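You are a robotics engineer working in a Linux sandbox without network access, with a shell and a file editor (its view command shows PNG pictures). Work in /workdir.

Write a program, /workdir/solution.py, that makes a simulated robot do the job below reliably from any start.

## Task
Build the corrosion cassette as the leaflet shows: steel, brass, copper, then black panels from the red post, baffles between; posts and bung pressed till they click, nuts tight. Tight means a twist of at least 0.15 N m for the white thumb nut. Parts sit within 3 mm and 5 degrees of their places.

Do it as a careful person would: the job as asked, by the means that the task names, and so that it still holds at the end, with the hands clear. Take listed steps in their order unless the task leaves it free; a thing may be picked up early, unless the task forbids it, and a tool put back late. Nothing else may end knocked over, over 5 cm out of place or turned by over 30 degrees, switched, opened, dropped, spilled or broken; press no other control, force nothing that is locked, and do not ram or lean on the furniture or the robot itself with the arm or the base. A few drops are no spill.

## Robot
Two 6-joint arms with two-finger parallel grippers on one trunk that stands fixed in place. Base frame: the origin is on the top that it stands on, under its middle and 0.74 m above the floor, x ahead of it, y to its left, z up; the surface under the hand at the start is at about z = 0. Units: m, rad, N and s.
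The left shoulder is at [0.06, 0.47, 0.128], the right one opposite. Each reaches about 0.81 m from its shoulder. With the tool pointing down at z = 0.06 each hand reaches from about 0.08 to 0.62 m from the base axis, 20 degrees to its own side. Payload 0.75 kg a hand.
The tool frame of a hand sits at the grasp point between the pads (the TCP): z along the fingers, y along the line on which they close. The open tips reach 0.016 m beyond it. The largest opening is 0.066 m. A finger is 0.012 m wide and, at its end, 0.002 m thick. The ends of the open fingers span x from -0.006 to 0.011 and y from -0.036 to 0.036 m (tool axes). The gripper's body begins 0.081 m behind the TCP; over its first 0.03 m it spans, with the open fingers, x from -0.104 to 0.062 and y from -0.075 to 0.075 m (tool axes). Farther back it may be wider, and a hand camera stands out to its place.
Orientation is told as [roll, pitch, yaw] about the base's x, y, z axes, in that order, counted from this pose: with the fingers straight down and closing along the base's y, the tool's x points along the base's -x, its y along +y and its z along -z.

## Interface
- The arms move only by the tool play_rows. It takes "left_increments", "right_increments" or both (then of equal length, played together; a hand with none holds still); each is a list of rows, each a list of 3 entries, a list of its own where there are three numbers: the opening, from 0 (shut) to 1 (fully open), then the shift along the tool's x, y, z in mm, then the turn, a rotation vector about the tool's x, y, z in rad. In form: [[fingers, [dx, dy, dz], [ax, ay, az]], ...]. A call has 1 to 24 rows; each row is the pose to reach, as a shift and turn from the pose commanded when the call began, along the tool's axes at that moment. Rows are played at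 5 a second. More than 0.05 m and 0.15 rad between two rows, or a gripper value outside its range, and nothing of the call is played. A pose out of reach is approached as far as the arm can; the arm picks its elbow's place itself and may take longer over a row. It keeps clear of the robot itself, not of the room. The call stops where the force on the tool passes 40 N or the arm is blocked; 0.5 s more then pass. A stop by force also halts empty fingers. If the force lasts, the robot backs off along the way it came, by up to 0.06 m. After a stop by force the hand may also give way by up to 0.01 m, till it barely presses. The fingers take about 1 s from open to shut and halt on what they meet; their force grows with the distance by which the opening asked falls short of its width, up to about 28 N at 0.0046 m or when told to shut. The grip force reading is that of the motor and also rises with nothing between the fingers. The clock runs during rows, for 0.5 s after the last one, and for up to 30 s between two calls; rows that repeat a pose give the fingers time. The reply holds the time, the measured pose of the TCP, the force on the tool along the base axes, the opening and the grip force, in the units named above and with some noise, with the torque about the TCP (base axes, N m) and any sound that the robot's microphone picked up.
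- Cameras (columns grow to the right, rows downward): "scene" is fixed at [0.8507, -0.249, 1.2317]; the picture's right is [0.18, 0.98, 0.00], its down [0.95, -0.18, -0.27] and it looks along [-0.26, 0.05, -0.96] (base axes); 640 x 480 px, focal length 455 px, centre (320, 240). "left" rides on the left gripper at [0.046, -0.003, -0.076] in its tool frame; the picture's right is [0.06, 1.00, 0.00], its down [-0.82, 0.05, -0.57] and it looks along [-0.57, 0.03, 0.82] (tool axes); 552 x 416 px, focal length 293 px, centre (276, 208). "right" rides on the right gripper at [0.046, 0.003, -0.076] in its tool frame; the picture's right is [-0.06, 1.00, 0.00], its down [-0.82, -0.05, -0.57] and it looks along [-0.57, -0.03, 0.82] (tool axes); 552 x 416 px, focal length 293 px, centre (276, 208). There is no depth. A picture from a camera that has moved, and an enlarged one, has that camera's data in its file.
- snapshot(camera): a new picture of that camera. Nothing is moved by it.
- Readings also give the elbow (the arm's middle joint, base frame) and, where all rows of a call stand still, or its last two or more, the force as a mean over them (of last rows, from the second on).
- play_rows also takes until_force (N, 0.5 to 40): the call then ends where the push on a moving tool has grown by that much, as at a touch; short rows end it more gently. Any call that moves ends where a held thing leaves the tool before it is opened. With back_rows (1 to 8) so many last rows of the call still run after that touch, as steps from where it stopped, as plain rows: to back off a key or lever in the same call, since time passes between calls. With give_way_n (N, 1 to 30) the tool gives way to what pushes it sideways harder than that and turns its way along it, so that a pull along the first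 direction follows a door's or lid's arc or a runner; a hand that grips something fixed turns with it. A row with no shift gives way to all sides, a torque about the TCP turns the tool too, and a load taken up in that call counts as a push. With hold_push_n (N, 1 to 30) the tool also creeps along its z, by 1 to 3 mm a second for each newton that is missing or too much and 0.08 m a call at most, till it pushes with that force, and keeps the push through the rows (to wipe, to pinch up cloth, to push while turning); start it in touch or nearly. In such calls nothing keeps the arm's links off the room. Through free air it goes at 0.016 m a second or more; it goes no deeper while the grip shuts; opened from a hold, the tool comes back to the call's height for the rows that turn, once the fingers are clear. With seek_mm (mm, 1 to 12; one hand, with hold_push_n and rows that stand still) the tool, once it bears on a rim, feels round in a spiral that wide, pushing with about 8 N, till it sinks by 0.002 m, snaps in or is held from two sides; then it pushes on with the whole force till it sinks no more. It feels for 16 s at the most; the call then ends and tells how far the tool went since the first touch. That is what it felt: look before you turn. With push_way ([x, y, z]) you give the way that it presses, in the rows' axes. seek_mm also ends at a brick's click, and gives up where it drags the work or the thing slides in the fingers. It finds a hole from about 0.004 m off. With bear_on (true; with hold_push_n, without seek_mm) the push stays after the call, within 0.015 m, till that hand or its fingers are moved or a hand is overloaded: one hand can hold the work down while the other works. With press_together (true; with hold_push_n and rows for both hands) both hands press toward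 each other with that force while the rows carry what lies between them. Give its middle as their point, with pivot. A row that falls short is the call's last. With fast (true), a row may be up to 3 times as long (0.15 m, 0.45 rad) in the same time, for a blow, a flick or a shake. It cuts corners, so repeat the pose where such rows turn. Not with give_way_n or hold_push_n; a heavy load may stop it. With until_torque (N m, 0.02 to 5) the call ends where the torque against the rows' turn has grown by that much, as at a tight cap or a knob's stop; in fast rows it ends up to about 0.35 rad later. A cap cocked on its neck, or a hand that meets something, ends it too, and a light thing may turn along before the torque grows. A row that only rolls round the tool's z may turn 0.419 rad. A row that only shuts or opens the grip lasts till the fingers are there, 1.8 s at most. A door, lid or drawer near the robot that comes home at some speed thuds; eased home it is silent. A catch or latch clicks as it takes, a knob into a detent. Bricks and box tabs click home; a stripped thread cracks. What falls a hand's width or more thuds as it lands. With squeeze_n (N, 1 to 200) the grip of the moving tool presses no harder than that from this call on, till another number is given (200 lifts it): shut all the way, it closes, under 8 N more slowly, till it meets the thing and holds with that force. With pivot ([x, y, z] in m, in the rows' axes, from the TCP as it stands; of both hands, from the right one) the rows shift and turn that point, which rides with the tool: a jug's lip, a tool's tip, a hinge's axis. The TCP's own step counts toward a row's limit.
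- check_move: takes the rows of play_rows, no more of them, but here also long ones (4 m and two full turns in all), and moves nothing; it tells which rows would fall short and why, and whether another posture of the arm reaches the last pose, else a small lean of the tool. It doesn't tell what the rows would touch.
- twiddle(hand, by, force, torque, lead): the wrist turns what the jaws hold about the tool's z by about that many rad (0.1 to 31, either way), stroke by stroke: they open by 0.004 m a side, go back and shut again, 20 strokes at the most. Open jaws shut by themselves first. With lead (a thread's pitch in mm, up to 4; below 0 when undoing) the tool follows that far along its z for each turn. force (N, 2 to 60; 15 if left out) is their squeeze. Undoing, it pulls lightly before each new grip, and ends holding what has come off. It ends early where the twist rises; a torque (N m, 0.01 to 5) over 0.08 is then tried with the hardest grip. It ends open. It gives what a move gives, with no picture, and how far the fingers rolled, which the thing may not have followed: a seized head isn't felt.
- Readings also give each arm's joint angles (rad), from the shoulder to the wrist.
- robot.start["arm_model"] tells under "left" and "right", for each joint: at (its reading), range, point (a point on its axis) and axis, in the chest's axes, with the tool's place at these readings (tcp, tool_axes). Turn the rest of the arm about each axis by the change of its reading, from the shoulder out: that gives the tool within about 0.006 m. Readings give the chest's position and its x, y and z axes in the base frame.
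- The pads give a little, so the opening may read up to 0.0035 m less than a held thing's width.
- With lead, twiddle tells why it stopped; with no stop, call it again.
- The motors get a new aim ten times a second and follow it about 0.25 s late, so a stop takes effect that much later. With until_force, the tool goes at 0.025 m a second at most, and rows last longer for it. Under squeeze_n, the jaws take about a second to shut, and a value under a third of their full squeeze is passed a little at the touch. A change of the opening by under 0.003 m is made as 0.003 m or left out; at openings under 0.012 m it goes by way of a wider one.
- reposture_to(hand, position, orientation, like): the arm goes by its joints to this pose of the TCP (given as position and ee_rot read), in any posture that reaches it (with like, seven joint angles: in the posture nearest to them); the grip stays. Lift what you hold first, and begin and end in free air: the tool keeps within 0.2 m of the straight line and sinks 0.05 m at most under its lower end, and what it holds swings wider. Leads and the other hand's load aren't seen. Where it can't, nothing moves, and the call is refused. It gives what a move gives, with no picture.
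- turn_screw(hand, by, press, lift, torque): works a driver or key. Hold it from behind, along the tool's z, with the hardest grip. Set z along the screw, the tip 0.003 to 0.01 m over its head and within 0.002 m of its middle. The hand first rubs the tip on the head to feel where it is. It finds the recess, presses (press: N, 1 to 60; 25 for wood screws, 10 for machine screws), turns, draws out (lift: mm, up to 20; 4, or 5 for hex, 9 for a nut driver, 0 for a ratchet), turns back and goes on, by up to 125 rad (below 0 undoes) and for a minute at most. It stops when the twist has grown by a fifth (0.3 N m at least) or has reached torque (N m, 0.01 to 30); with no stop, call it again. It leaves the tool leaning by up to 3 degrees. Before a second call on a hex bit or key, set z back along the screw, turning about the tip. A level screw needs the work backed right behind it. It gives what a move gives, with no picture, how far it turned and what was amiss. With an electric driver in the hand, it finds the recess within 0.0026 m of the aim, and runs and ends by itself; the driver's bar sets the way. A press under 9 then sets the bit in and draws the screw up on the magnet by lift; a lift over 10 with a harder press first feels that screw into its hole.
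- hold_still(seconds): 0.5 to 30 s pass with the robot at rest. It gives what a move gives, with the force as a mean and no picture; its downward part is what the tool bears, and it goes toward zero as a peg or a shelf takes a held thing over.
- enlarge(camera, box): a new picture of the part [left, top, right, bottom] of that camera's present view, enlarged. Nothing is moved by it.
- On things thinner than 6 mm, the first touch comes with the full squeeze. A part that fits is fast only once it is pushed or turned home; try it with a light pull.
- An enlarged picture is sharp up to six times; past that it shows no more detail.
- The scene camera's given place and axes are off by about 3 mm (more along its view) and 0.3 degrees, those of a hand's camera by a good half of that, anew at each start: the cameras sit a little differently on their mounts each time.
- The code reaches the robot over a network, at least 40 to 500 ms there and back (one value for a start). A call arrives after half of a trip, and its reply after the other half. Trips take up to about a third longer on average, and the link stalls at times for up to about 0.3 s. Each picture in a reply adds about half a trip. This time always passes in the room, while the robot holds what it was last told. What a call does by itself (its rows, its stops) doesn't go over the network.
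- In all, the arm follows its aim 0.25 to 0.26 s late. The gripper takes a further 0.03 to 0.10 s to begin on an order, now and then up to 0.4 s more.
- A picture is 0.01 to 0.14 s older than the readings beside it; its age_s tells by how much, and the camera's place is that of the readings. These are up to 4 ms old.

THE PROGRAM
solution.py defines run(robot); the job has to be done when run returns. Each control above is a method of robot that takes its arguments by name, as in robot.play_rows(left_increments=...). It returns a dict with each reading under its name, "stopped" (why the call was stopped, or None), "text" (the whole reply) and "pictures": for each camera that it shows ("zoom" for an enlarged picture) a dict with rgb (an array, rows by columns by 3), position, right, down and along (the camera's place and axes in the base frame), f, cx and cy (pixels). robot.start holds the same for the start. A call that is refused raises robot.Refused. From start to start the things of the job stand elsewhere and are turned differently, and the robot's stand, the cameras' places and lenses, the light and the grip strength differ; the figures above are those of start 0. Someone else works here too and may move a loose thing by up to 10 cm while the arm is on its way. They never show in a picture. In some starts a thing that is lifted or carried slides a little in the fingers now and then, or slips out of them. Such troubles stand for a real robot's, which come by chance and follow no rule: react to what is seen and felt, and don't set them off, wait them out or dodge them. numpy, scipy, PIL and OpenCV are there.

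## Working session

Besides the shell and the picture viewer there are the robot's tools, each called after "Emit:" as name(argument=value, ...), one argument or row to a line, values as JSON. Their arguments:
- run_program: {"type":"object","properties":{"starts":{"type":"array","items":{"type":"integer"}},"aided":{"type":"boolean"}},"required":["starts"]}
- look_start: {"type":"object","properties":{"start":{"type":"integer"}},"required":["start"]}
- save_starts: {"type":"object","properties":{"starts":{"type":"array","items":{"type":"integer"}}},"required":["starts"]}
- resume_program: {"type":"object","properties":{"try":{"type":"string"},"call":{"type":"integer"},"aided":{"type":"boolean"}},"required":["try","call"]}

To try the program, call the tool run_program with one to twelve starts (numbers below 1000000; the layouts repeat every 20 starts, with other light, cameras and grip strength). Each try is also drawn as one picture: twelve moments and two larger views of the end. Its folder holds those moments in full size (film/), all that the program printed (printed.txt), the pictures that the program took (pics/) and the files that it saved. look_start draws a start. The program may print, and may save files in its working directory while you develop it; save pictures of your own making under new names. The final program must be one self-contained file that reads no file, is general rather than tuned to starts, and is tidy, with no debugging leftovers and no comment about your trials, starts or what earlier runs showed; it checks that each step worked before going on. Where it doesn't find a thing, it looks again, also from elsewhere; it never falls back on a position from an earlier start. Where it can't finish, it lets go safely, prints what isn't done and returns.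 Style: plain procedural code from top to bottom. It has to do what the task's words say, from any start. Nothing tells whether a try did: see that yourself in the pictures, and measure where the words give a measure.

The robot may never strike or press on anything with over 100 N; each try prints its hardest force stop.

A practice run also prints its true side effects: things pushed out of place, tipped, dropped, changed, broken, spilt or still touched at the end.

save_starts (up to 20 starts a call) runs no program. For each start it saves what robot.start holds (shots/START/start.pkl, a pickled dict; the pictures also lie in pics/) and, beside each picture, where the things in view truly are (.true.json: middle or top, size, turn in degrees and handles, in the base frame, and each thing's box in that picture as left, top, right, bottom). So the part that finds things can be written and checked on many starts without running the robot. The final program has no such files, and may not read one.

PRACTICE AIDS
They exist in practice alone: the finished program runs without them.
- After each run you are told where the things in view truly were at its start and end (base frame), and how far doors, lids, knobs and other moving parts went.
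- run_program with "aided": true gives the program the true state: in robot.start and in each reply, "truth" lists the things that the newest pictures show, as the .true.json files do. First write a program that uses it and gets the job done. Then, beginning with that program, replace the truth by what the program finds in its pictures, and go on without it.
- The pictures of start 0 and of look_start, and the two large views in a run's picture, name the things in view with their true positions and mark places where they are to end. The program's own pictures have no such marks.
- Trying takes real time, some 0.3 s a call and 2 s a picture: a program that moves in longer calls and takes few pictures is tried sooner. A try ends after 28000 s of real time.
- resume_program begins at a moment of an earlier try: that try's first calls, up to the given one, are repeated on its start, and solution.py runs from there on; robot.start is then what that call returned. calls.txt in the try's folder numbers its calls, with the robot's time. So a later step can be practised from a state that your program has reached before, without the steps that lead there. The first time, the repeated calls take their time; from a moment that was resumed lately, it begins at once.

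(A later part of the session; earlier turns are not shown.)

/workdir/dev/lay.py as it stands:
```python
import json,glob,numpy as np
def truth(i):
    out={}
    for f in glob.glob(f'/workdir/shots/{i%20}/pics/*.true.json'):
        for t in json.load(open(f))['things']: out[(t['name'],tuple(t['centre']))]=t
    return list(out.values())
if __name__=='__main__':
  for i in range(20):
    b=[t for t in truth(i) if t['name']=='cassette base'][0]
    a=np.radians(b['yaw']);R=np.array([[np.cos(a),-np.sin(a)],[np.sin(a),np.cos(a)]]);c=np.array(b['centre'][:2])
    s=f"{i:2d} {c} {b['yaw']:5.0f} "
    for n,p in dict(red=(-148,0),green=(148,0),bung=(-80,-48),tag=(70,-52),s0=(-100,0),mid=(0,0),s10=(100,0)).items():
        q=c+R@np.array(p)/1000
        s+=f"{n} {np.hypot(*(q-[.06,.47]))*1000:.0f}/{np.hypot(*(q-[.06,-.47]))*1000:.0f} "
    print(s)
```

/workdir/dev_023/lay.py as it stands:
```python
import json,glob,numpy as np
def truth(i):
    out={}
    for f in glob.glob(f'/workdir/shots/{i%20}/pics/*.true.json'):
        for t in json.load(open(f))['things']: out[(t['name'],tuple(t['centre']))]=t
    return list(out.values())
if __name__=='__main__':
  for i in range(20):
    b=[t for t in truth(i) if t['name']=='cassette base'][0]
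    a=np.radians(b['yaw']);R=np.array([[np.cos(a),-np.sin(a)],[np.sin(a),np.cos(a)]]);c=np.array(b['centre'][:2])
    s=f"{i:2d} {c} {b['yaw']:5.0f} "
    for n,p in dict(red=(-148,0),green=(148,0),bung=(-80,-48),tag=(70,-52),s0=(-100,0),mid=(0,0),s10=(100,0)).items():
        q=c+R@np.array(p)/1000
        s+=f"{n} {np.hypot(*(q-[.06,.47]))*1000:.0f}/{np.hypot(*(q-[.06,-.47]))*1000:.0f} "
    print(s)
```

View /workdir/runs/031_start173/film.png

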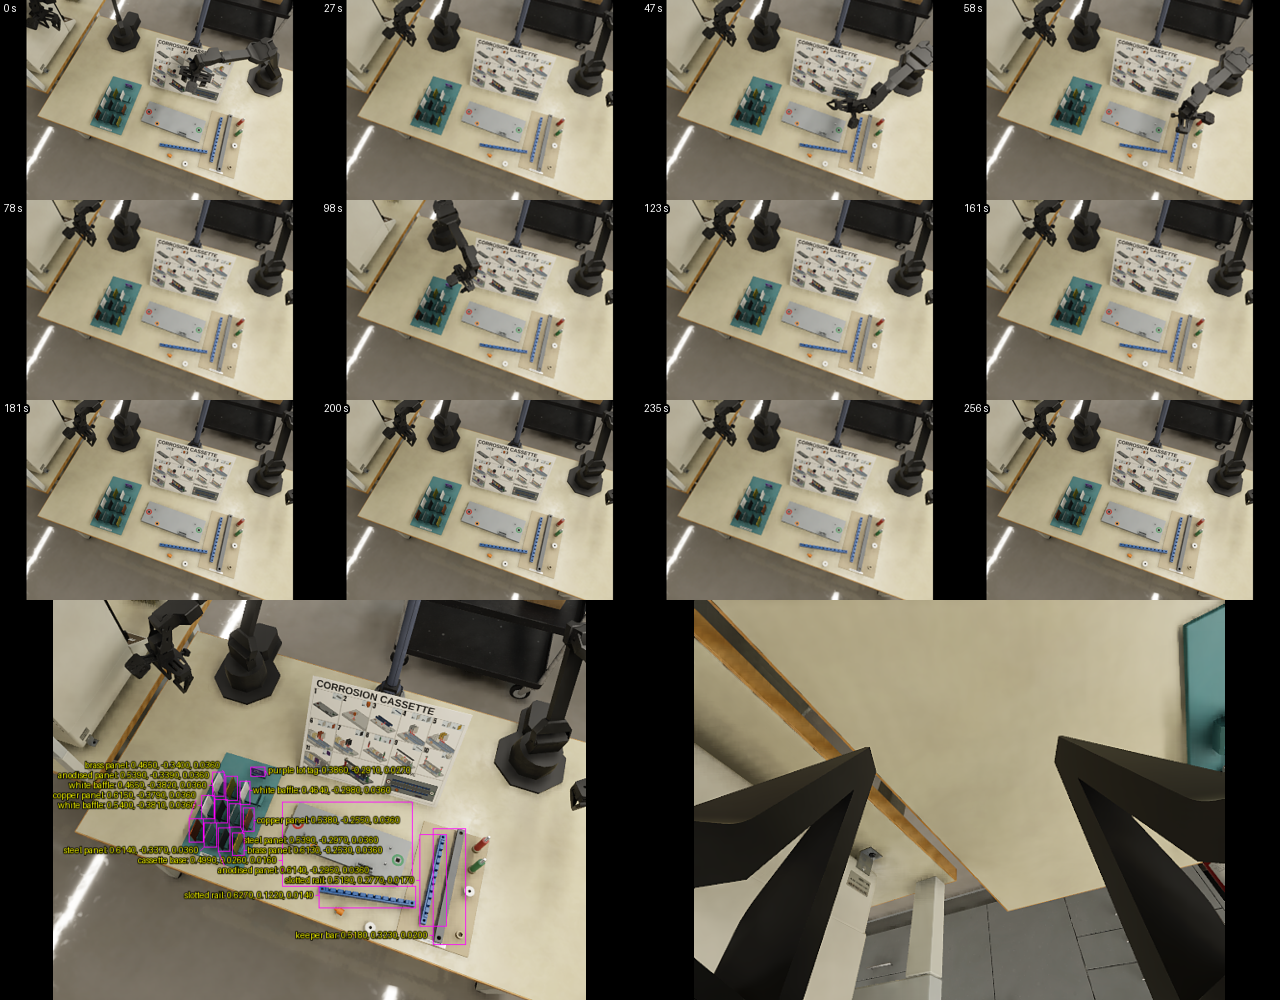

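```bash
cd /workdir/dev; ls; wc -l p*.py; cat u.py; cat sim.py
```

```text
_cfg.py
_plans.py
cal.pkl
ch1.py
ch10.py
ch11.py
ch12.py
ch2.py
ch3.py
ch4.py
ch5.py
ch6.py
ch7.py
ch8.py
ch9.py
chk.sh
dbg.py
e1.py
e2.py
e3.py
e4.py
e5.py
e6.py
e7.py
e8.py
e9.py
ed.py
fallen_140.pkl
fallen_146.pkl
fallen_152.pkl
fallen_157.pkl
fallen_rel.pkl
fin.py
go.py
lay.py
lg.sh
lib0.py
lint.py
mk.sh
o1.txt
o2.txt
old_p3.txt
old_p9b.txt
p0_geom.py
p1_shapes.py
p2_parts.py
p3_vision.py
p4_state.py
p5_rows.py
p5z_kinds.py
p6_room.py
p6t_travel.py
p7_look.py
p8_find.py
p9a_plan.py
p9b_handle.py
p9c_nuts.py
p9d_run.py
plans.py
q1.py
rp.py
s1.txt
s1_old.txt
s2.txt
s2_old.txt
s3.txt
s4.txt
s5.txt
sim.py
t1.py
t10.py
t11.py
t12.py
t13.py
t14.py
t15.py
t16.py
t17.py
t18.py
t19.py
t2.py
t20.py
t21.py
t22.py
t23.py
t3.py
t30.py
t31.py
t32.py
t33.py
t34.py
t35.py
t36.py
t37.py
t38.py
t39.py
t4.py
t40.py
t41.py
t42.py
t43.py
t44.py
t45.py
t46.py
t47.py
t5.py
t50.py
t51.py
t52.py
t53.py
t6.py
t7.py
t8.py
t9.py
u.py
util.py
v.py
x1.py
x2.py
x3.py
x4.py
x5.py
x6.py
x7.py
    87 p0_geom.py
    91 p1_shapes.py
    64 p2_parts.py
   187 p3_vision.py
   200 p4_state.py
   157 p5_rows.py
    77 p5z_kinds.py
   107 p6_room.py
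    65 p6t_travel.py
   141 p7_look.py
   518 p8_find.py
   145 p9a_plan.py
   418 p9b_handle.py
    98 p9c_nuts.py
   121 p9d_run.py
     6 plans.py
  2482 total
import glob,pickle,types,sys
from PIL import Image
from scipy.optimize import least_squares
for _f in sorted(glob.glob('/workdir/dev/p[0-9]*.py')): exec(compile(open(_f).read(),_f,'exec'))
np.set_printoptions(linewidth=200,suppress=True,precision=2)
def load(run):
    f=sorted(glob.glob(f'/workdir/runs/{run}*/log.pkl'))[0]
    D=pickle.load(open(f,'rb'));begin(types.SimpleNamespace(start=D['start'])) if D['start'] else shot(int(f.split('start')[-1].split('/')[0].split('_')[0])%20);return D['log']
def pic(e):
    p=dict(list(e['pics'].values())[0])
    if p['rgb'].ndim<3: p['rgb']=cv2.imdecode(p['rgb'],1)[:,:,::-1].copy()
    return p
def vw(e): return view_of(pic(e),e['where'][e['args']['camera']+' lens'])
def sheet(ims,name='a',cols=3,scale=1):
    ims=[cv2.resize(i,None,fx=scale,fy=scale,interpolation=cv2.INTER_AREA if scale<1 else cv2.INTER_CUBIC) if scale!=1 else i for i in ims]
    h=max(i.shape[0] for i in ims);w=max(i.shape[1] for i in ims)
    W=np.zeros((h*((len(ims)+cols-1)//cols),w*cols,3),np.uint8)
    for k,i in enumerate(ims):
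        W[h*(k//cols):h*(k//cols)+i.shape[0],w*(k%cols):w*(k%cols)+i.shape[1]]=i
    Image.fromarray(W).save('/workdir/pics/'+name+'.png')
def overlay(view,things,screens=(),scale=1,col=(255,0,255),im=None):
    if im is None: im=cv2.resize(view['rgb'],None,fx=scale,fy=scale,interpolation=cv2.INTER_CUBIC).copy()
    pts,_=visible_edges(view,things,screens,4000)
    for u in project(view,pts):
        cv2.circle(im,tuple(np.rint((u+0.5)*scale-0.5).astype(int).tolist()),0 if scale<2 else 1,col,-1)
    return im
def label(im,t):
    im=np.ascontiguousarray(im);cv2.putText(im,str(t),(4,16),0,.5,(0,0,0),3);cv2.putText(im,str(t),(4,16),0,.5,(255,255,0),1);return im
def plot(series,name='a',w=700,h=200,cols=2):
    ims=[]
    for title,ys in series:
        im=np.full((h,w,3),255,np.uint8);lo=min(np.min(y) for y in ys);hi=max(np.max(y) for y in ys)+1e-9
        for y,c in zip(ys,[(255,0,0),(0,0,255),(0,160,0),(0,0,0)]):
            P=np.c_[np.linspace(5,w-5,len(y)),h-5-(np.array(y)-lo)/(hi-lo)*(h-25)].astype(np.int32)
            cv2.polylines(im,[P],False,c,1,cv2.LINE_AA)
            for p in P: cv2.circle(im,tuple(p.tolist()),2,c,-1)
        cv2.putText(im,f'{title} [{lo:.1f},{hi:.1f}]',(5,14),0,.5,(0,0,0));cv2.rectangle(im,(0,0),(w-1,h-1),(0,0,0));ims.append(im)
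    sheet(ims,name,cols)
def scatter(series,name='a',w=420,h=300,cols=3):
    ims=[]
    for title,x,y in series:
        im=np.full((h,w,3),255,np.uint8);x=np.array(x);y=np.array(y)
        for a,b in zip(x,y): cv2.circle(im,(int(5+(a-x.min())/(np.ptp(x)+1e-9)*(w-10)),int(h-5-(b-y.min())/(np.ptp(y)+1e-9)*(h-25))),2,(200,0,0),-1)
        cv2.putText(im,f'{title} x[{x.min():.1f},{x.max():.1f}] y[{y.min():.1f},{y.max():.1f}]',(5,14),0,.45,(0,0,0));cv2.rectangle(im,(0,0),(w-1,h-1),(0,0,0));ims.append(im)
    sheet(ims,name,cols)
def shot(i): 
    s=pickle.load(open(f'/workdir/shots/{i}/start.pkl','rb'));begin(types.SimpleNamespace(start=s));return s
def surv(i):
    D=pickle.load(open(sorted(glob.glob(f'/workdir/runs/*_start{i}/survey.pkl'))[-1],'rb'))
    begin(types.SimpleNamespace(start=D['start']));take_readings(D['last'])
    v=dict(rgb=cv2.imdecode(D['rgb'],1)[:,:,::-1].copy(),f=D['f'],centre=D['centre'],T=D['T'],camera='scene',creep=np.eye(4));balance(v);return v
def area(v,w=900):
    c=crop(v,WORK_AREA)['rgb'];return cv2.resize(c,None,fx=w/c.shape[1],fy=w/c.shape[1],interpolation=cv2.INTER_AREA)
DEBUG=True;FITS=[]
def form_of(n):
    w=n.split()
    return dict(base=BASE,rack=RACK,board=BOARD,leaflet=LEAFLET).get(n) or (KINDS[w[0]] if w[0] in KINDS else KINDS[w[-1]])['form']
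def show(L,ids,cols=3,scale=1,prior=False,name='a'):
    ims=[]
    for k in ids:
        e=L[k];v=vw(e);v['T']=np.eye(4);im=v['rgb'].copy()
        for f in e['fits']:
            if f['name'] in HANDS: continue
            if prior: im=overlay(v,[(form_of(f['name']),f['rel']@inv(frame_of(f['step'])))],col=(0,255,255),im=im)
            im=overlay(v,[(form_of(f['name']),f['rel'])],im=im)
        if scale!=1: im=cv2.resize(im,None,fx=scale,fy=scale,interpolation=cv2.INTER_AREA)
        ims.append(label(im,f"{k} {e['args']['camera']} "+' '.join(f"{f['name']}:{f['share']:.2f}" for f in e['fits'][:3])))
    sheet(ims,name,cols)
def pics_in(L,a=0,b=10**9): return [e['n'] for e in L if e['pics'] and e['name'] in('snapshot','enlarge') and a<=e['n']<=b]
def at_call(run,state,L=None,k=None):
    """belief of a saved state, with the frames and arms as they were at call k"""
    S=pickle.load(open(sorted(glob.glob(f'/workdir/runs/{run}*/{state}*.pkl'))[0],'rb'))
    NODES.clear();NODES.update(S['nodes']);BELIEF['P']=S['P'];ARM.update(S['arm'])
    for n,v in NODES.items():
        if n in('base','rack','board','leaflet'): v['form']=form_of(n)
        elif 'colour' in v: w=n.split();v['kind']=KINDS[w[0]] if w[0] in KINDS else KINDS[w[-1]];v['form']=v['kind']['form']
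    if k:
        e=L[k]
        for h in HANDS: ARM[h].update(e['arm'][h]);NODES[h+' joints']['offsets']=e['offsets'][h]
        for h in HANDS:
            if ARM[h]['holds']: NODES[ARM[h]['holds']]['parent']=h
        for n in e['where']:
            if n not in HANDS and 'lens' not in n: NODES[n]['T']=inv(where(NODES[n]['parent']))@e['where'][n]
    map_room()
# dry run of the planning on a layout: perfect arms, no pictures
exec(open('/workdir/dev/u.py').read())
from lay import truth
import time,traceback
VERB=0
def say(*a):
    if VERB or a[0]=='PLAN': OUT.append(a)
def teleport(hand,path,free=True,**o):
    ARM[hand]['q']=np.array(path[-1]);ARM[hand]['width']=max(ARM[hand]['opening'],NODES[ARM[hand]['holds']]['width'] if ARM[hand]['holds'] else 0)
    if np.isnan(ARM[hand]['q']).any(): raise Exception('nan')
play=teleport
def set_fingers(hand,opening,**o):
    ARM[hand]['opening']=min(opening,FULL_OPENING);ARM[hand]['width']=ARM[hand]['opening'] if opening else WANT[0]
_ci=close_in;WANT=[0]
def close_in(hand,name,grip,width,*a,**k):
    WANT[0]=width;OUT.append(('PLAN',0,min(COST+[np.inf])));COST.clear();r=_ci(hand,name,grip,width,*a,**k);OUT.append(('g',hand[0],round(angle(where(hand)[:3,2],-Z)),round(joints(hand)[2],2)));return r
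_lg=let_go
def let_go(hand,*a,**k):
    OUT.append(('p',hand[0],round(angle(where(hand)[:3,2],-Z)),round(joints(hand)[2],2)));_lg(hand,*a,**k)
look=lambda c,names,p:[True]*len(names)
picture_of=lambda *a,**k:None;measure=lambda *a,**k:True;rule_out_lookalikes=lambda *a:None
check_fixtures=lambda:None;measure_fixtures=lambda *a:[];find_roll=lambda *a:None
def bear_down(*a): LINK['clicks']+=1
def is_seated(n): return True
def screw_down(n,seat):
    map_room([n]);r=best_stroke(where('base')@moved(seat,2*MM*Z));OUT.append(('X',f"{r[0][0]}{angle(r[1][:3,2],-Z):.0f}/{r[2]-r[3]}"))
_bt=best_take
def best_take(*a):
    r=_bt(*a);COST.append(r[0]);return r
COST=[]
def layout(i):
    shot(i);tr=truth(i);g=lambda n:[t for t in tr if t['name']==n]
    tf=lambda t:frame(turn(Z,t['yaw']),np.r_[t['centre'][:2],0])
    B=tf(g('cassette base')[0]);K=tf(g('keeper bar')[0]);K=K if K[0,0]>0 else K@frame(turn(Z,180));R=tf(g('purple lot tag')[0])@shift(-30,-152,0)
    for n,f,T in(('base',BASE,B),('rack',RACK,R),('board',BOARD,K),('leaflet',LEAFLET,frame(p=[B[0,3]-.16-.07*abs(B[0,0]),B[1,3]+.02,0]))): set_node(n,T,doubt(1,1),form=f,known=True)
    cols='white brass white - white black steel copper copper steel black brass'.split()
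    for k,(x,y) in enumerate(RACK_SLOTS):
        if cols[k]!='-': add_part(f'panel {k}','panel',cols[k],'rack',shift(x,y,6))
    add_part('tag','tag','purple','rack',shift(30,152,6));add_part('keeper','keeper','grey','board',shift(0,0,14))
    for c,(x,y) in zip(('red','green'),CUPS): add_part(c+' post','post',c,'board',shift(x,y,20))
    r=np.random.default_rng(i)
    for k,t in enumerate(g('slotted rail')):
        T=tf(t);T=T@frame(turn(Z,180));add_part(f'rail {k+1}','rail','blue','base',inv(B)@moved(T,(t['centre'][2]-.011)*Z));attach(f'rail {k+1}',None)
    add_part('nut 1','nut','white','board',shift(6.5,52,6))
    P=LOOSE.get(i,((r.uniform(.3,.62),K[1,3]+r.uniform(.11,.16)),(K[0,3]+.16,K[1,3]+r.uniform(-.1,-.05))))
    for n,p,pose in(('nut 2',P[0],np.eye(4)),('bung',P[1],frame(turn(Z,r.uniform(0,360))@turn(X,90)))):
        map_room();add_part(n,n.split()[0],'white' if 'nut' in n else 'orange','base',inv(B)@let_rest(KINDS[n.split()[0]]["hull"],moved(pose,np.r_[p,0])[None])[0]);attach(n,None)
    for h in HANDS: ARM[h]['q']=resting_posture(h)
    map_room()
LOOSE={0:((.672,.262),(.700,.330)),1:((.519,.358),(.318,.329)),2:((.574,.076),(.612,-.103)),3:((.24,.293),(.622,.073)),4:((.642,.163),(.66,.264)),5:((.392,.519),(.658,.482)),6:((.621,.449),(.624,.268)),7:((.509,.474),(.626,.199)),8:((.451,.458),(.646,.066)),9:((.592,.476),(.431,.442))}
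if __name__=='__main__':
  for i in map(int,sys.argv[1].split(',')):
    layout(i);t=time.time();line=f'L{i} '
    for k,st in enumerate(steps()):
        OUT=[];COST.clear()
        if len(sys.argv)>2 and st[1] not in sys.argv[2]:
            set_node(parts_left(*st[:2])[0],st[2],doubt(.3,.3),'base',done=True);continue
        try: do_step(*st)
        except Trouble as e:
            OUT.append(('X',e));n=[n for n in NODES if NODES[n].get('kind') is KINDS[st[1]] and NODES[n]['colour']==st[0] and not NODES[n].get('done')][0]
            set_node(n,st[2],doubt(.3,.3),'base',done=True)
            for h in HANDS: ARM[h].update(holds=None,q=resting_posture(h))
        c=[o[2] for o in OUT if o[0]=='PLAN'][:1]
        line+=f"{st[1][:3]}[{c[0] if c else np.inf:.0f}]"+''.join(f"{o[1].upper() if o[0]=='g' else '>'}{o[2]}" +(f"b{o[3]:.1f}"[0:4].replace('b0','b') if o[3]<.65 else '') if o[0] in 'gp' else f"!{o[1]}!" if o[0]=='X' else '' for o in OUT)+' '
    print(line,round(time.time()-t),'s',flush=True)
```

```bash
cd /workdir/dev; cat p9a_plan.py p5z_kinds.py
```

```text
# ---------------------------------------------------------------- planning: which hand, which grip, and what lies between

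STANDOFF = shift(0, 0, -45)
GAPE, SLACK = 13 * MM, 6 * MM
HANDOVER, STAGING = 3.0, 4.0


def crowding(room):
    return np.where(room < -1.5 * MM, np.inf, np.interp(room / MM, [-1.5, 0, 2, 4, 7, 12], [10, 5, 2.5, 1.2, 0.4, 0]))


def tool_costs(hand, tools, openings, wake=True):
    """What it costs to work at tool frames, with the fingers open so wide, coming from behind and leaving upward.

    At a price, the gripper's body makes do with less room than it needs."""
    q = joints_to(hand, tools)
    costs, openings = strain(q), np.broadcast_to(openings, q.shape[:-1])
    good = np.isfinite(costs)
    for near in (moved(tools[good], 0.04 * Z), tools[good] @ STANDOFF):
        costs[good] += 0.3 * strain(joints_to(hand, near))
    flat = costs.reshape(-1)
    for opening in np.unique(openings):
        points, needs = hand_points(opening, wake)
        chosen = np.flatnonzero(np.isfinite(costs) & (openings == opening))
        for some in np.array_split(chosen, len(chosen) // 500 + 1):
            room = room_at(apply(tools.reshape(-1, 4, 4)[some], points)) - needs
            room = np.maximum(room, room / (1 + 0.26 * needs / MM)).min(-1, initial=1)
            flat[some] += crowding(room) + crowding(0.7 * link_room(link_points(hand, q.reshape(-1, 6)[some])))
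    return costs


def spot_costs(hand, kind, spots, grips, openings, wake=True):
    """The same for a part at each spot, turned in each of its like ways and held in each grip."""
    return tool_costs(hand, spots[:, None, None] @ kind["turns"][:, None] @ grips, openings, wake)


def pair_costs(kind, grips, widths):
    """What it costs the other hand to take over from each of the grips, by each like turn and grip of its own."""
    pairs = inv(grips)[:, None, None] @ kind["turns"][:, None] @ kind["grips"]
    apart = np.degrees(np.arccos(pairs[..., 2, 2].clip(-1, 1)))
    costs = np.where((apart > 44) & (apart < 151), np.abs(apart - 90) / 60 + 8 * (kind["size"] < 0.02), np.inf)
    for width in np.unique(kind["widths"]):
        points, needs = (column[::2] for column in hand_points(width + GAPE))
        for k, own in enumerate(widths):
            chosen = np.isfinite(costs[k]) & (kind["widths"] == width)
            taker = apply(pairs[k][chosen], points)
            folded = np.abs(taker[..., 1:2]) * Y + taker * [1, 0, 1]
            gaps = [gap_to(GRIPPER, taker) - 6 * MM] + [gap_to(FINGERS[1], folded - o / 2 * Y) for o in (own, own + GAPE)]
            costs[k][chosen] += crowding((np.min(gaps, 0) - needs).min(-1, initial=1) - 2 * MM)
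    return costs + HANDOVER


def free_spots(kind):
    """Flat, empty places that both arms come near, with the part set down on them in each steady way."""
    points = np.array([(x, y, 0) for x in np.arange(0.24, 0.66, 0.01) for y in np.arange(-0.4, 0.4, 0.01)])
    relief = relief_at(points)
    around = relief_at(points[:, None] + ring_points(0.026, 0))[..., 0]
    points[:, 2] = relief[:, 0] * MM
    flat = (relief[:, REACHES == 28][:, 0] <= relief[:, 0] + 1) & (around.min(1) >= relief[:, 0] - 1) & (relief[:, 0] < 22)
    far = np.max([np.linalg.norm(points - ARM[hand]["shoulder"], axis=1) for hand in HANDS], 0)
    chosen = []
    for k in np.argsort(far + 0.0004 * (relief[:, -3:] - relief[:, :1]).mean(1)):
        if flat[k] and len(chosen) < 10 and all(np.linalg.norm(points[k] - other) > 0.055 for other in chosen):
            chosen.append(points[k])
    poses = [frame(turn(Z, yaw)) @ pose for pose in kind["rests"][:kind["steady"]]
             for yaw in (range(0, 360, 20) if abs(pose[2, 2]) < 0.5 else [0])]
    poses = [moved(T, -apply(T, kind["middle"]) * [1, 1, 0] - apply(T, kind["hull"])[:, 2].min() * Z) for T in poses]
    return np.array([moved(T, point) for point in chosen for T in poses]).reshape(-1, 4, 4)


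def prospects(name, goal, handing, staging):
    """For each hand and grip, the least that is left to pay until the part is in its place."""
    kind = NODES[name]["kind"]
    goal = moved(where("base") @ goal, kind["drop"] * Z)
    left = {hand: spot_costs(hand, kind, goal[None], kind["grips"], kind["widths"] + SLACK, False).min((0, 1)) + kind["costs"]
            for hand in HANDS}
    spots = free_spots(kind) if staging and kind["steady"] else np.zeros((0, 4, 4))
    at_spots = {hand: spot_costs(hand, kind, spots, kind["grips"], kind["widths"] + GAPE).min(1) for hand in HANDS}
    if handing and "pairs" not in kind:
        kind["pairs"] = pair_costs(kind, kind["grips"], kind["widths"]).min(1)
    for _ in range(3):
        from_spots = np.min([(at_spots[hand] + left[hand]).min(1) for hand in HANDS], 0) + STAGING
        for hand in HANDS:
            onward = (at_spots[hand] + from_spots[:, None]).min(0, initial=np.inf)
            if handing:
                onward = np.minimum(onward, (kind["pairs"] + left[OTHER[hand]]).min(1))
            left[hand] = np.minimum(left[hand], onward + kind["costs"])
    return dict(left=left, goal=goal, spots=spots, from_spots=from_spots)


def least(costs):
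    """The least of the costs and where it stands."""
    if not costs.size:
        return np.inf, None
    return costs.min(), np.unravel_index(costs.argmin(), costs.shape)


def best_take(name, plan, askew):
    """The cost, hand, grip, width and skew with which to take up a part. Met askew, a bar tips square to the pads."""
    kind, options = NODES[name]["kind"], []
    for degrees in (0, -12, 12, -22, 22) if askew and kind["size"] > 0.1 else [0]:
        skew = shift(0, 0, 10) @ frame(turn(X, degrees)) @ shift(0, 0, -10 - abs(degrees) / 7)
        for hand in HANDS:
            costs = spot_costs(hand, kind, where(name)[None], kind["grips"] @ skew, kind["widths"] + GAPE)[0] + plan["left"][hand]
            cost, (t, g) = least(costs + RANDOM.uniform(0, 0.01 + NODES[name].get("misses", 0), costs.shape))
            options.append((cost + abs(degrees) / 5, hand, kind["turns"][t] @ kind["grips"][g], kind["widths"][g], skew))
    return min(options, key=lambda option: option[0])


def best_next(name, plan, handing):
    """The cost of going on with a held part, what to do with it next, and where or with which grip."""
    node = NODES[name]
    kind, hand, grip, width = node["kind"], node["parent"], inv(node["T"])[None], node["width"]
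    cost, (_, t, _) = least(spot_costs(hand, kind, plan["goal"][None], grip, width + SLACK, False))
    options = [(cost, "insert", kind["turns"][t])]
    cost, at = least(spot_costs(hand, kind, plan["spots"], grip, width + GAPE)[..., 0] + plan["from_spots"][:, None])
    if at:
        options.append((cost, "set down", plan["spots"][at[0]] @ kind["turns"][at[1]]))
    if handing:
        costs = pair_costs(kind, grip, [width])[0] + plan["left"][OTHER[hand]]
        order = [np.unravel_index(k, costs.shape) for k in np.argsort(costs, None)[:6] if np.isfinite(costs.flat[k])]
        options.append((costs.min(), "hand over", [(kind["turns"][t] @ kind["grips"][g], kind["widths"][g]) for t, g in order]))
    return min(options, key=lambda option: option[0])


def meeting(name, grip):
    """Joint angles for the hand that holds a part, at which the other hand can take it in this grip."""
    giver, count = NODES[name]["parent"], 6000
    taker, pair = OTHER[giver], NODES[name]["T"] @ grip
    places = RANDOM.uniform([0.3, -0.25, 0.1], [0.58, 0.25, 0.3], (count, 3))
    tools = frame(Rotation.from_quat(RANDOM.normal(size=(count, 4))).as_matrix(), places)
    q = {giver: joints_to(giver, tools), taker: joints_to(taker, tools @ pair)}
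    costs = strain(q[giver]) + strain(q[taker]) + 0.3 * strain(joints_to(taker, tools @ pair @ STANDOFF))
    costs += 0.3 * strain(joints_to(giver, tools @ STANDOFF)) + 12 * places[:, 2] + 0.01 * relief_at(places)[:, -4]
    costs += 0.3 * (np.abs(q[giver][:, 3]) + np.abs(q[taker][:, 3]))
    for k in np.argsort(costs)[:150]:
        links = {hand: link_points(hand, q[hand][k]) for hand in HANDS}
        bodies = {giver: apply(tools[k], load_points(giver)[0]), taker: apply(tools[k] @ pair, hand_points(0.03)[0])}
        apart = min(cKDTree(links[hand]).query(np.r_[links[OTHER[hand]], bodies[OTHER[hand]]])[0].min() for hand in HANDS)
        room = min(min(room_at(bodies[hand]).min(), link_room(links[hand])) for hand in HANDS)
        if np.isfinite(costs[k]) and apart > 0.1 and room > 0.027:
            return q[giver][k]
    return None


# ---------------------------------------------------------------- how each kind of part can lie and be held

def grips_at(sites, closings, width, tilts, way=-Z, beyond=8, cost=0.0):
    """Tool frames in a part's frame: pads on a site, closing along a line, tilted about that line."""
    out = []
    for site in sites:
        for y in closings:
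            for tilt in tilts:
                z = turn(y, tilt) @ way
                G = frame(np.c_[np.cross(y, z), y, z], np.array(site) * MM) @ shift(-3, 0, beyond - 16)
                out.append((G, width * MM, cost + (min(abs(tilt), 180 - abs(tilt)) / 60) ** 2))
    return out


def rim_grips(sites, closings, width, way):
    """Grips with the very fingertips on two edges of a plate, for when it lies on its face."""
    return grips_at(sites, closings, width, range(-60, 61, 20), way, 1.5, width / 6)


def kind_of(form, symmetry, rolls, depth, crown, grips, drop=0, steady=0, pushes=(), flips=()):
    """A kind of part. It may lie in any of the rolls and can be set down in the first few, as many as are steady.

    It goes into its place by depth, may be let go short of that by drop, and can be pushed on at its crown.
    A push fit is pressed with each force of pushes in turn till it clicks."""
    points = skin(form, 7)
    grips = [g for g in grips if gap_to(GRIPPER, apply(inv(g[0]), points)).min() > 6 * MM]
    frames, widths, costs = (np.array(column) for column in zip(*grips))
    low, high = points.min(0), points.max(0)
    hull = np.r_[form["corners"][ConvexHull(form["corners"]).vertices], points[RANDOM.permutation(len(points))[:40]]]
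    spins = range(0, 360, 5) if symmetry > 2 else (0, 180) if flips else [0]
    alike = np.array([turn(Z, spin) @ turn(Y, flip) for spin in spins for flip in flips or [0]])
    return dict(form=form, skin=points, hull=hull, middle=(low + high) / 2, size=(high - low).max() / 2,
                alike=frame(alike, (low + high) / 2) @ frame(p=-(low + high) / 2),
                turns=frame(about(Z, np.arange(symmetry) * 2 * np.pi / symmetry)),
                rests=np.array([frame(turn(axis, degrees)) for axis, degrees in rolls]),
                depth=depth * MM, crown=shift(*crown), drop=drop * MM, steady=steady, pushes=pushes, clicks=bool(pushes),
                grips=frames, widths=widths, costs=costs)


TILTS = range(-60, 61, 15)
STEEP = range(-90, 91, 15)
UPRIGHT, ON_SIDE, ON_OTHER_SIDE, ON_HEAD = ((X, degrees) for degrees in (0, 90, -90, 180))
KINDS = dict(
    bung=kind_of(BUNG, 24, (ON_SIDE, ON_HEAD, UPRIGHT), 9, (0, 0, 16),
                 grips_at([(0, 0, 9)], [Y], 18, range(-150, 151, 15), beyond=4)
                 + grips_at([(0, 0, 9)], [Y], 18, range(-150, 151, 15), beyond=2, cost=1.5)
                 + grips_at([(0, 0, 3.5)], [Z, -Z], 25, [0], X, 2.5, 3), steady=2, pushes=(8, 12, 22, 26, 30)),
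    rail=kind_of(RAIL, 1, (UPRIGHT, ON_SIDE, ON_OTHER_SIDE, ON_HEAD), 14, (10, 0, 22), [
        grip for x, cost in ((10, 0), (30, 2)) for sites in [[(-x, 0, 13), (x, 0, 13)]] for grip in
        grips_at(sites, [Y, -Y], 14, [*TILTS, 150, 180, -150], cost=cost)
        + [g for way in (Y, -Y) for g in grips_at(np.subtract(sites, [0, 0, 2]), [Z, -Z], 22, (-30, 0, 30), way, 4, cost + 2)]]),
    panel=kind_of(PANEL, 2, ((Y, 90),), 14, (0, 0, 60), grips_at([(0, 0, 50)], [X], 3, TILTS)
                  + grips_at([(0, -13, 50), (0, 13, 50)], [X], 3, STEEP, cost=0.3)
                  + grips_at([(0, 18, 30), (0, 18, 10)], [X], 3, range(-150, -29, 30), cost=4)
                  + grips_at([(0, 0, 50)], [Y], 50, range(-90, 91, 30), beyond=7, cost=6)
                  + rim_grips([(0, 0, z) for z in (10, 30, 50)], [Y], 50, X)
                  + rim_grips([(0, y, 30) for y in (-15, 0, 15)], [Z], 60, X), flips=(0, 180)),
    post=kind_of(POST, 4, (ON_SIDE, UPRIGHT), 13, (0, 0, 69), [
        grip for z, cost in ((58, 0), (40, 0.5), (22, 1)) for grip in
        grips_at([(0, 0, z)], [turn(Z, a) @ Y for a in (0, 30, 60)], 18, range(-120, 121, 15), beyond=7, cost=cost)],
        pushes=range(8, 33, 4)),
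    keeper=kind_of(KEEPER, 2, (UPRIGHT, ON_SIDE), 26, (0, 0, 12), [
        grip for x, cost in ((0, 0), (15, 0.7), (30, 2.5)) for sites in [[(-x, 0, 7.5), (x, 0, 7.5)]] for grip in
        grips_at(sites, [Y], 20, TILTS, beyond=6.5, cost=cost)
        + [g for way in (Y, -Y) for g in grips_at(np.subtract(sites, [0, 0, 1.5]), [Z], 12, (-30, 0, 30), way, 6, cost + 2)]],
        drop=4, flips=(0, 180)),
    nut=kind_of(NUT, 24, (UPRIGHT, ON_HEAD, ON_SIDE), 6.5, (0, 0, 21),
                grips_at([(0, 0, 14.5)], [Y], 27.4, range(-180, 180, 15), beyond=6), steady=3),
    tag=kind_of(TAG, 1, (ON_SIDE, ON_OTHER_SIDE), 14, (0, 0, 42),
                grips_at([(x, 0, 35) for x in (-12, 0, 12)], [Y, -Y], 3, STEEP, beyond=6)
                + grips_at([(x, 0, 38) for x in (-16.5, -5.5, 5.5, 16.5)], [Y, -Y], 3, np.linspace(-86, 86, 24),
                           beyond=3.5, cost=1)
                + grips_at([(0, 0, 35)], [X, -X], 40, (-15, 0, 15), beyond=6, cost=0.5)
                + [grip for way in (Y, -Y) for closings, width in (([X, -X], 40), ([Z, -Z], 42))
                   for grip in rim_grips([(0, 0, 21)], closings, width, way)], drop=7, flips=(0, 90, 180, 270)))
```

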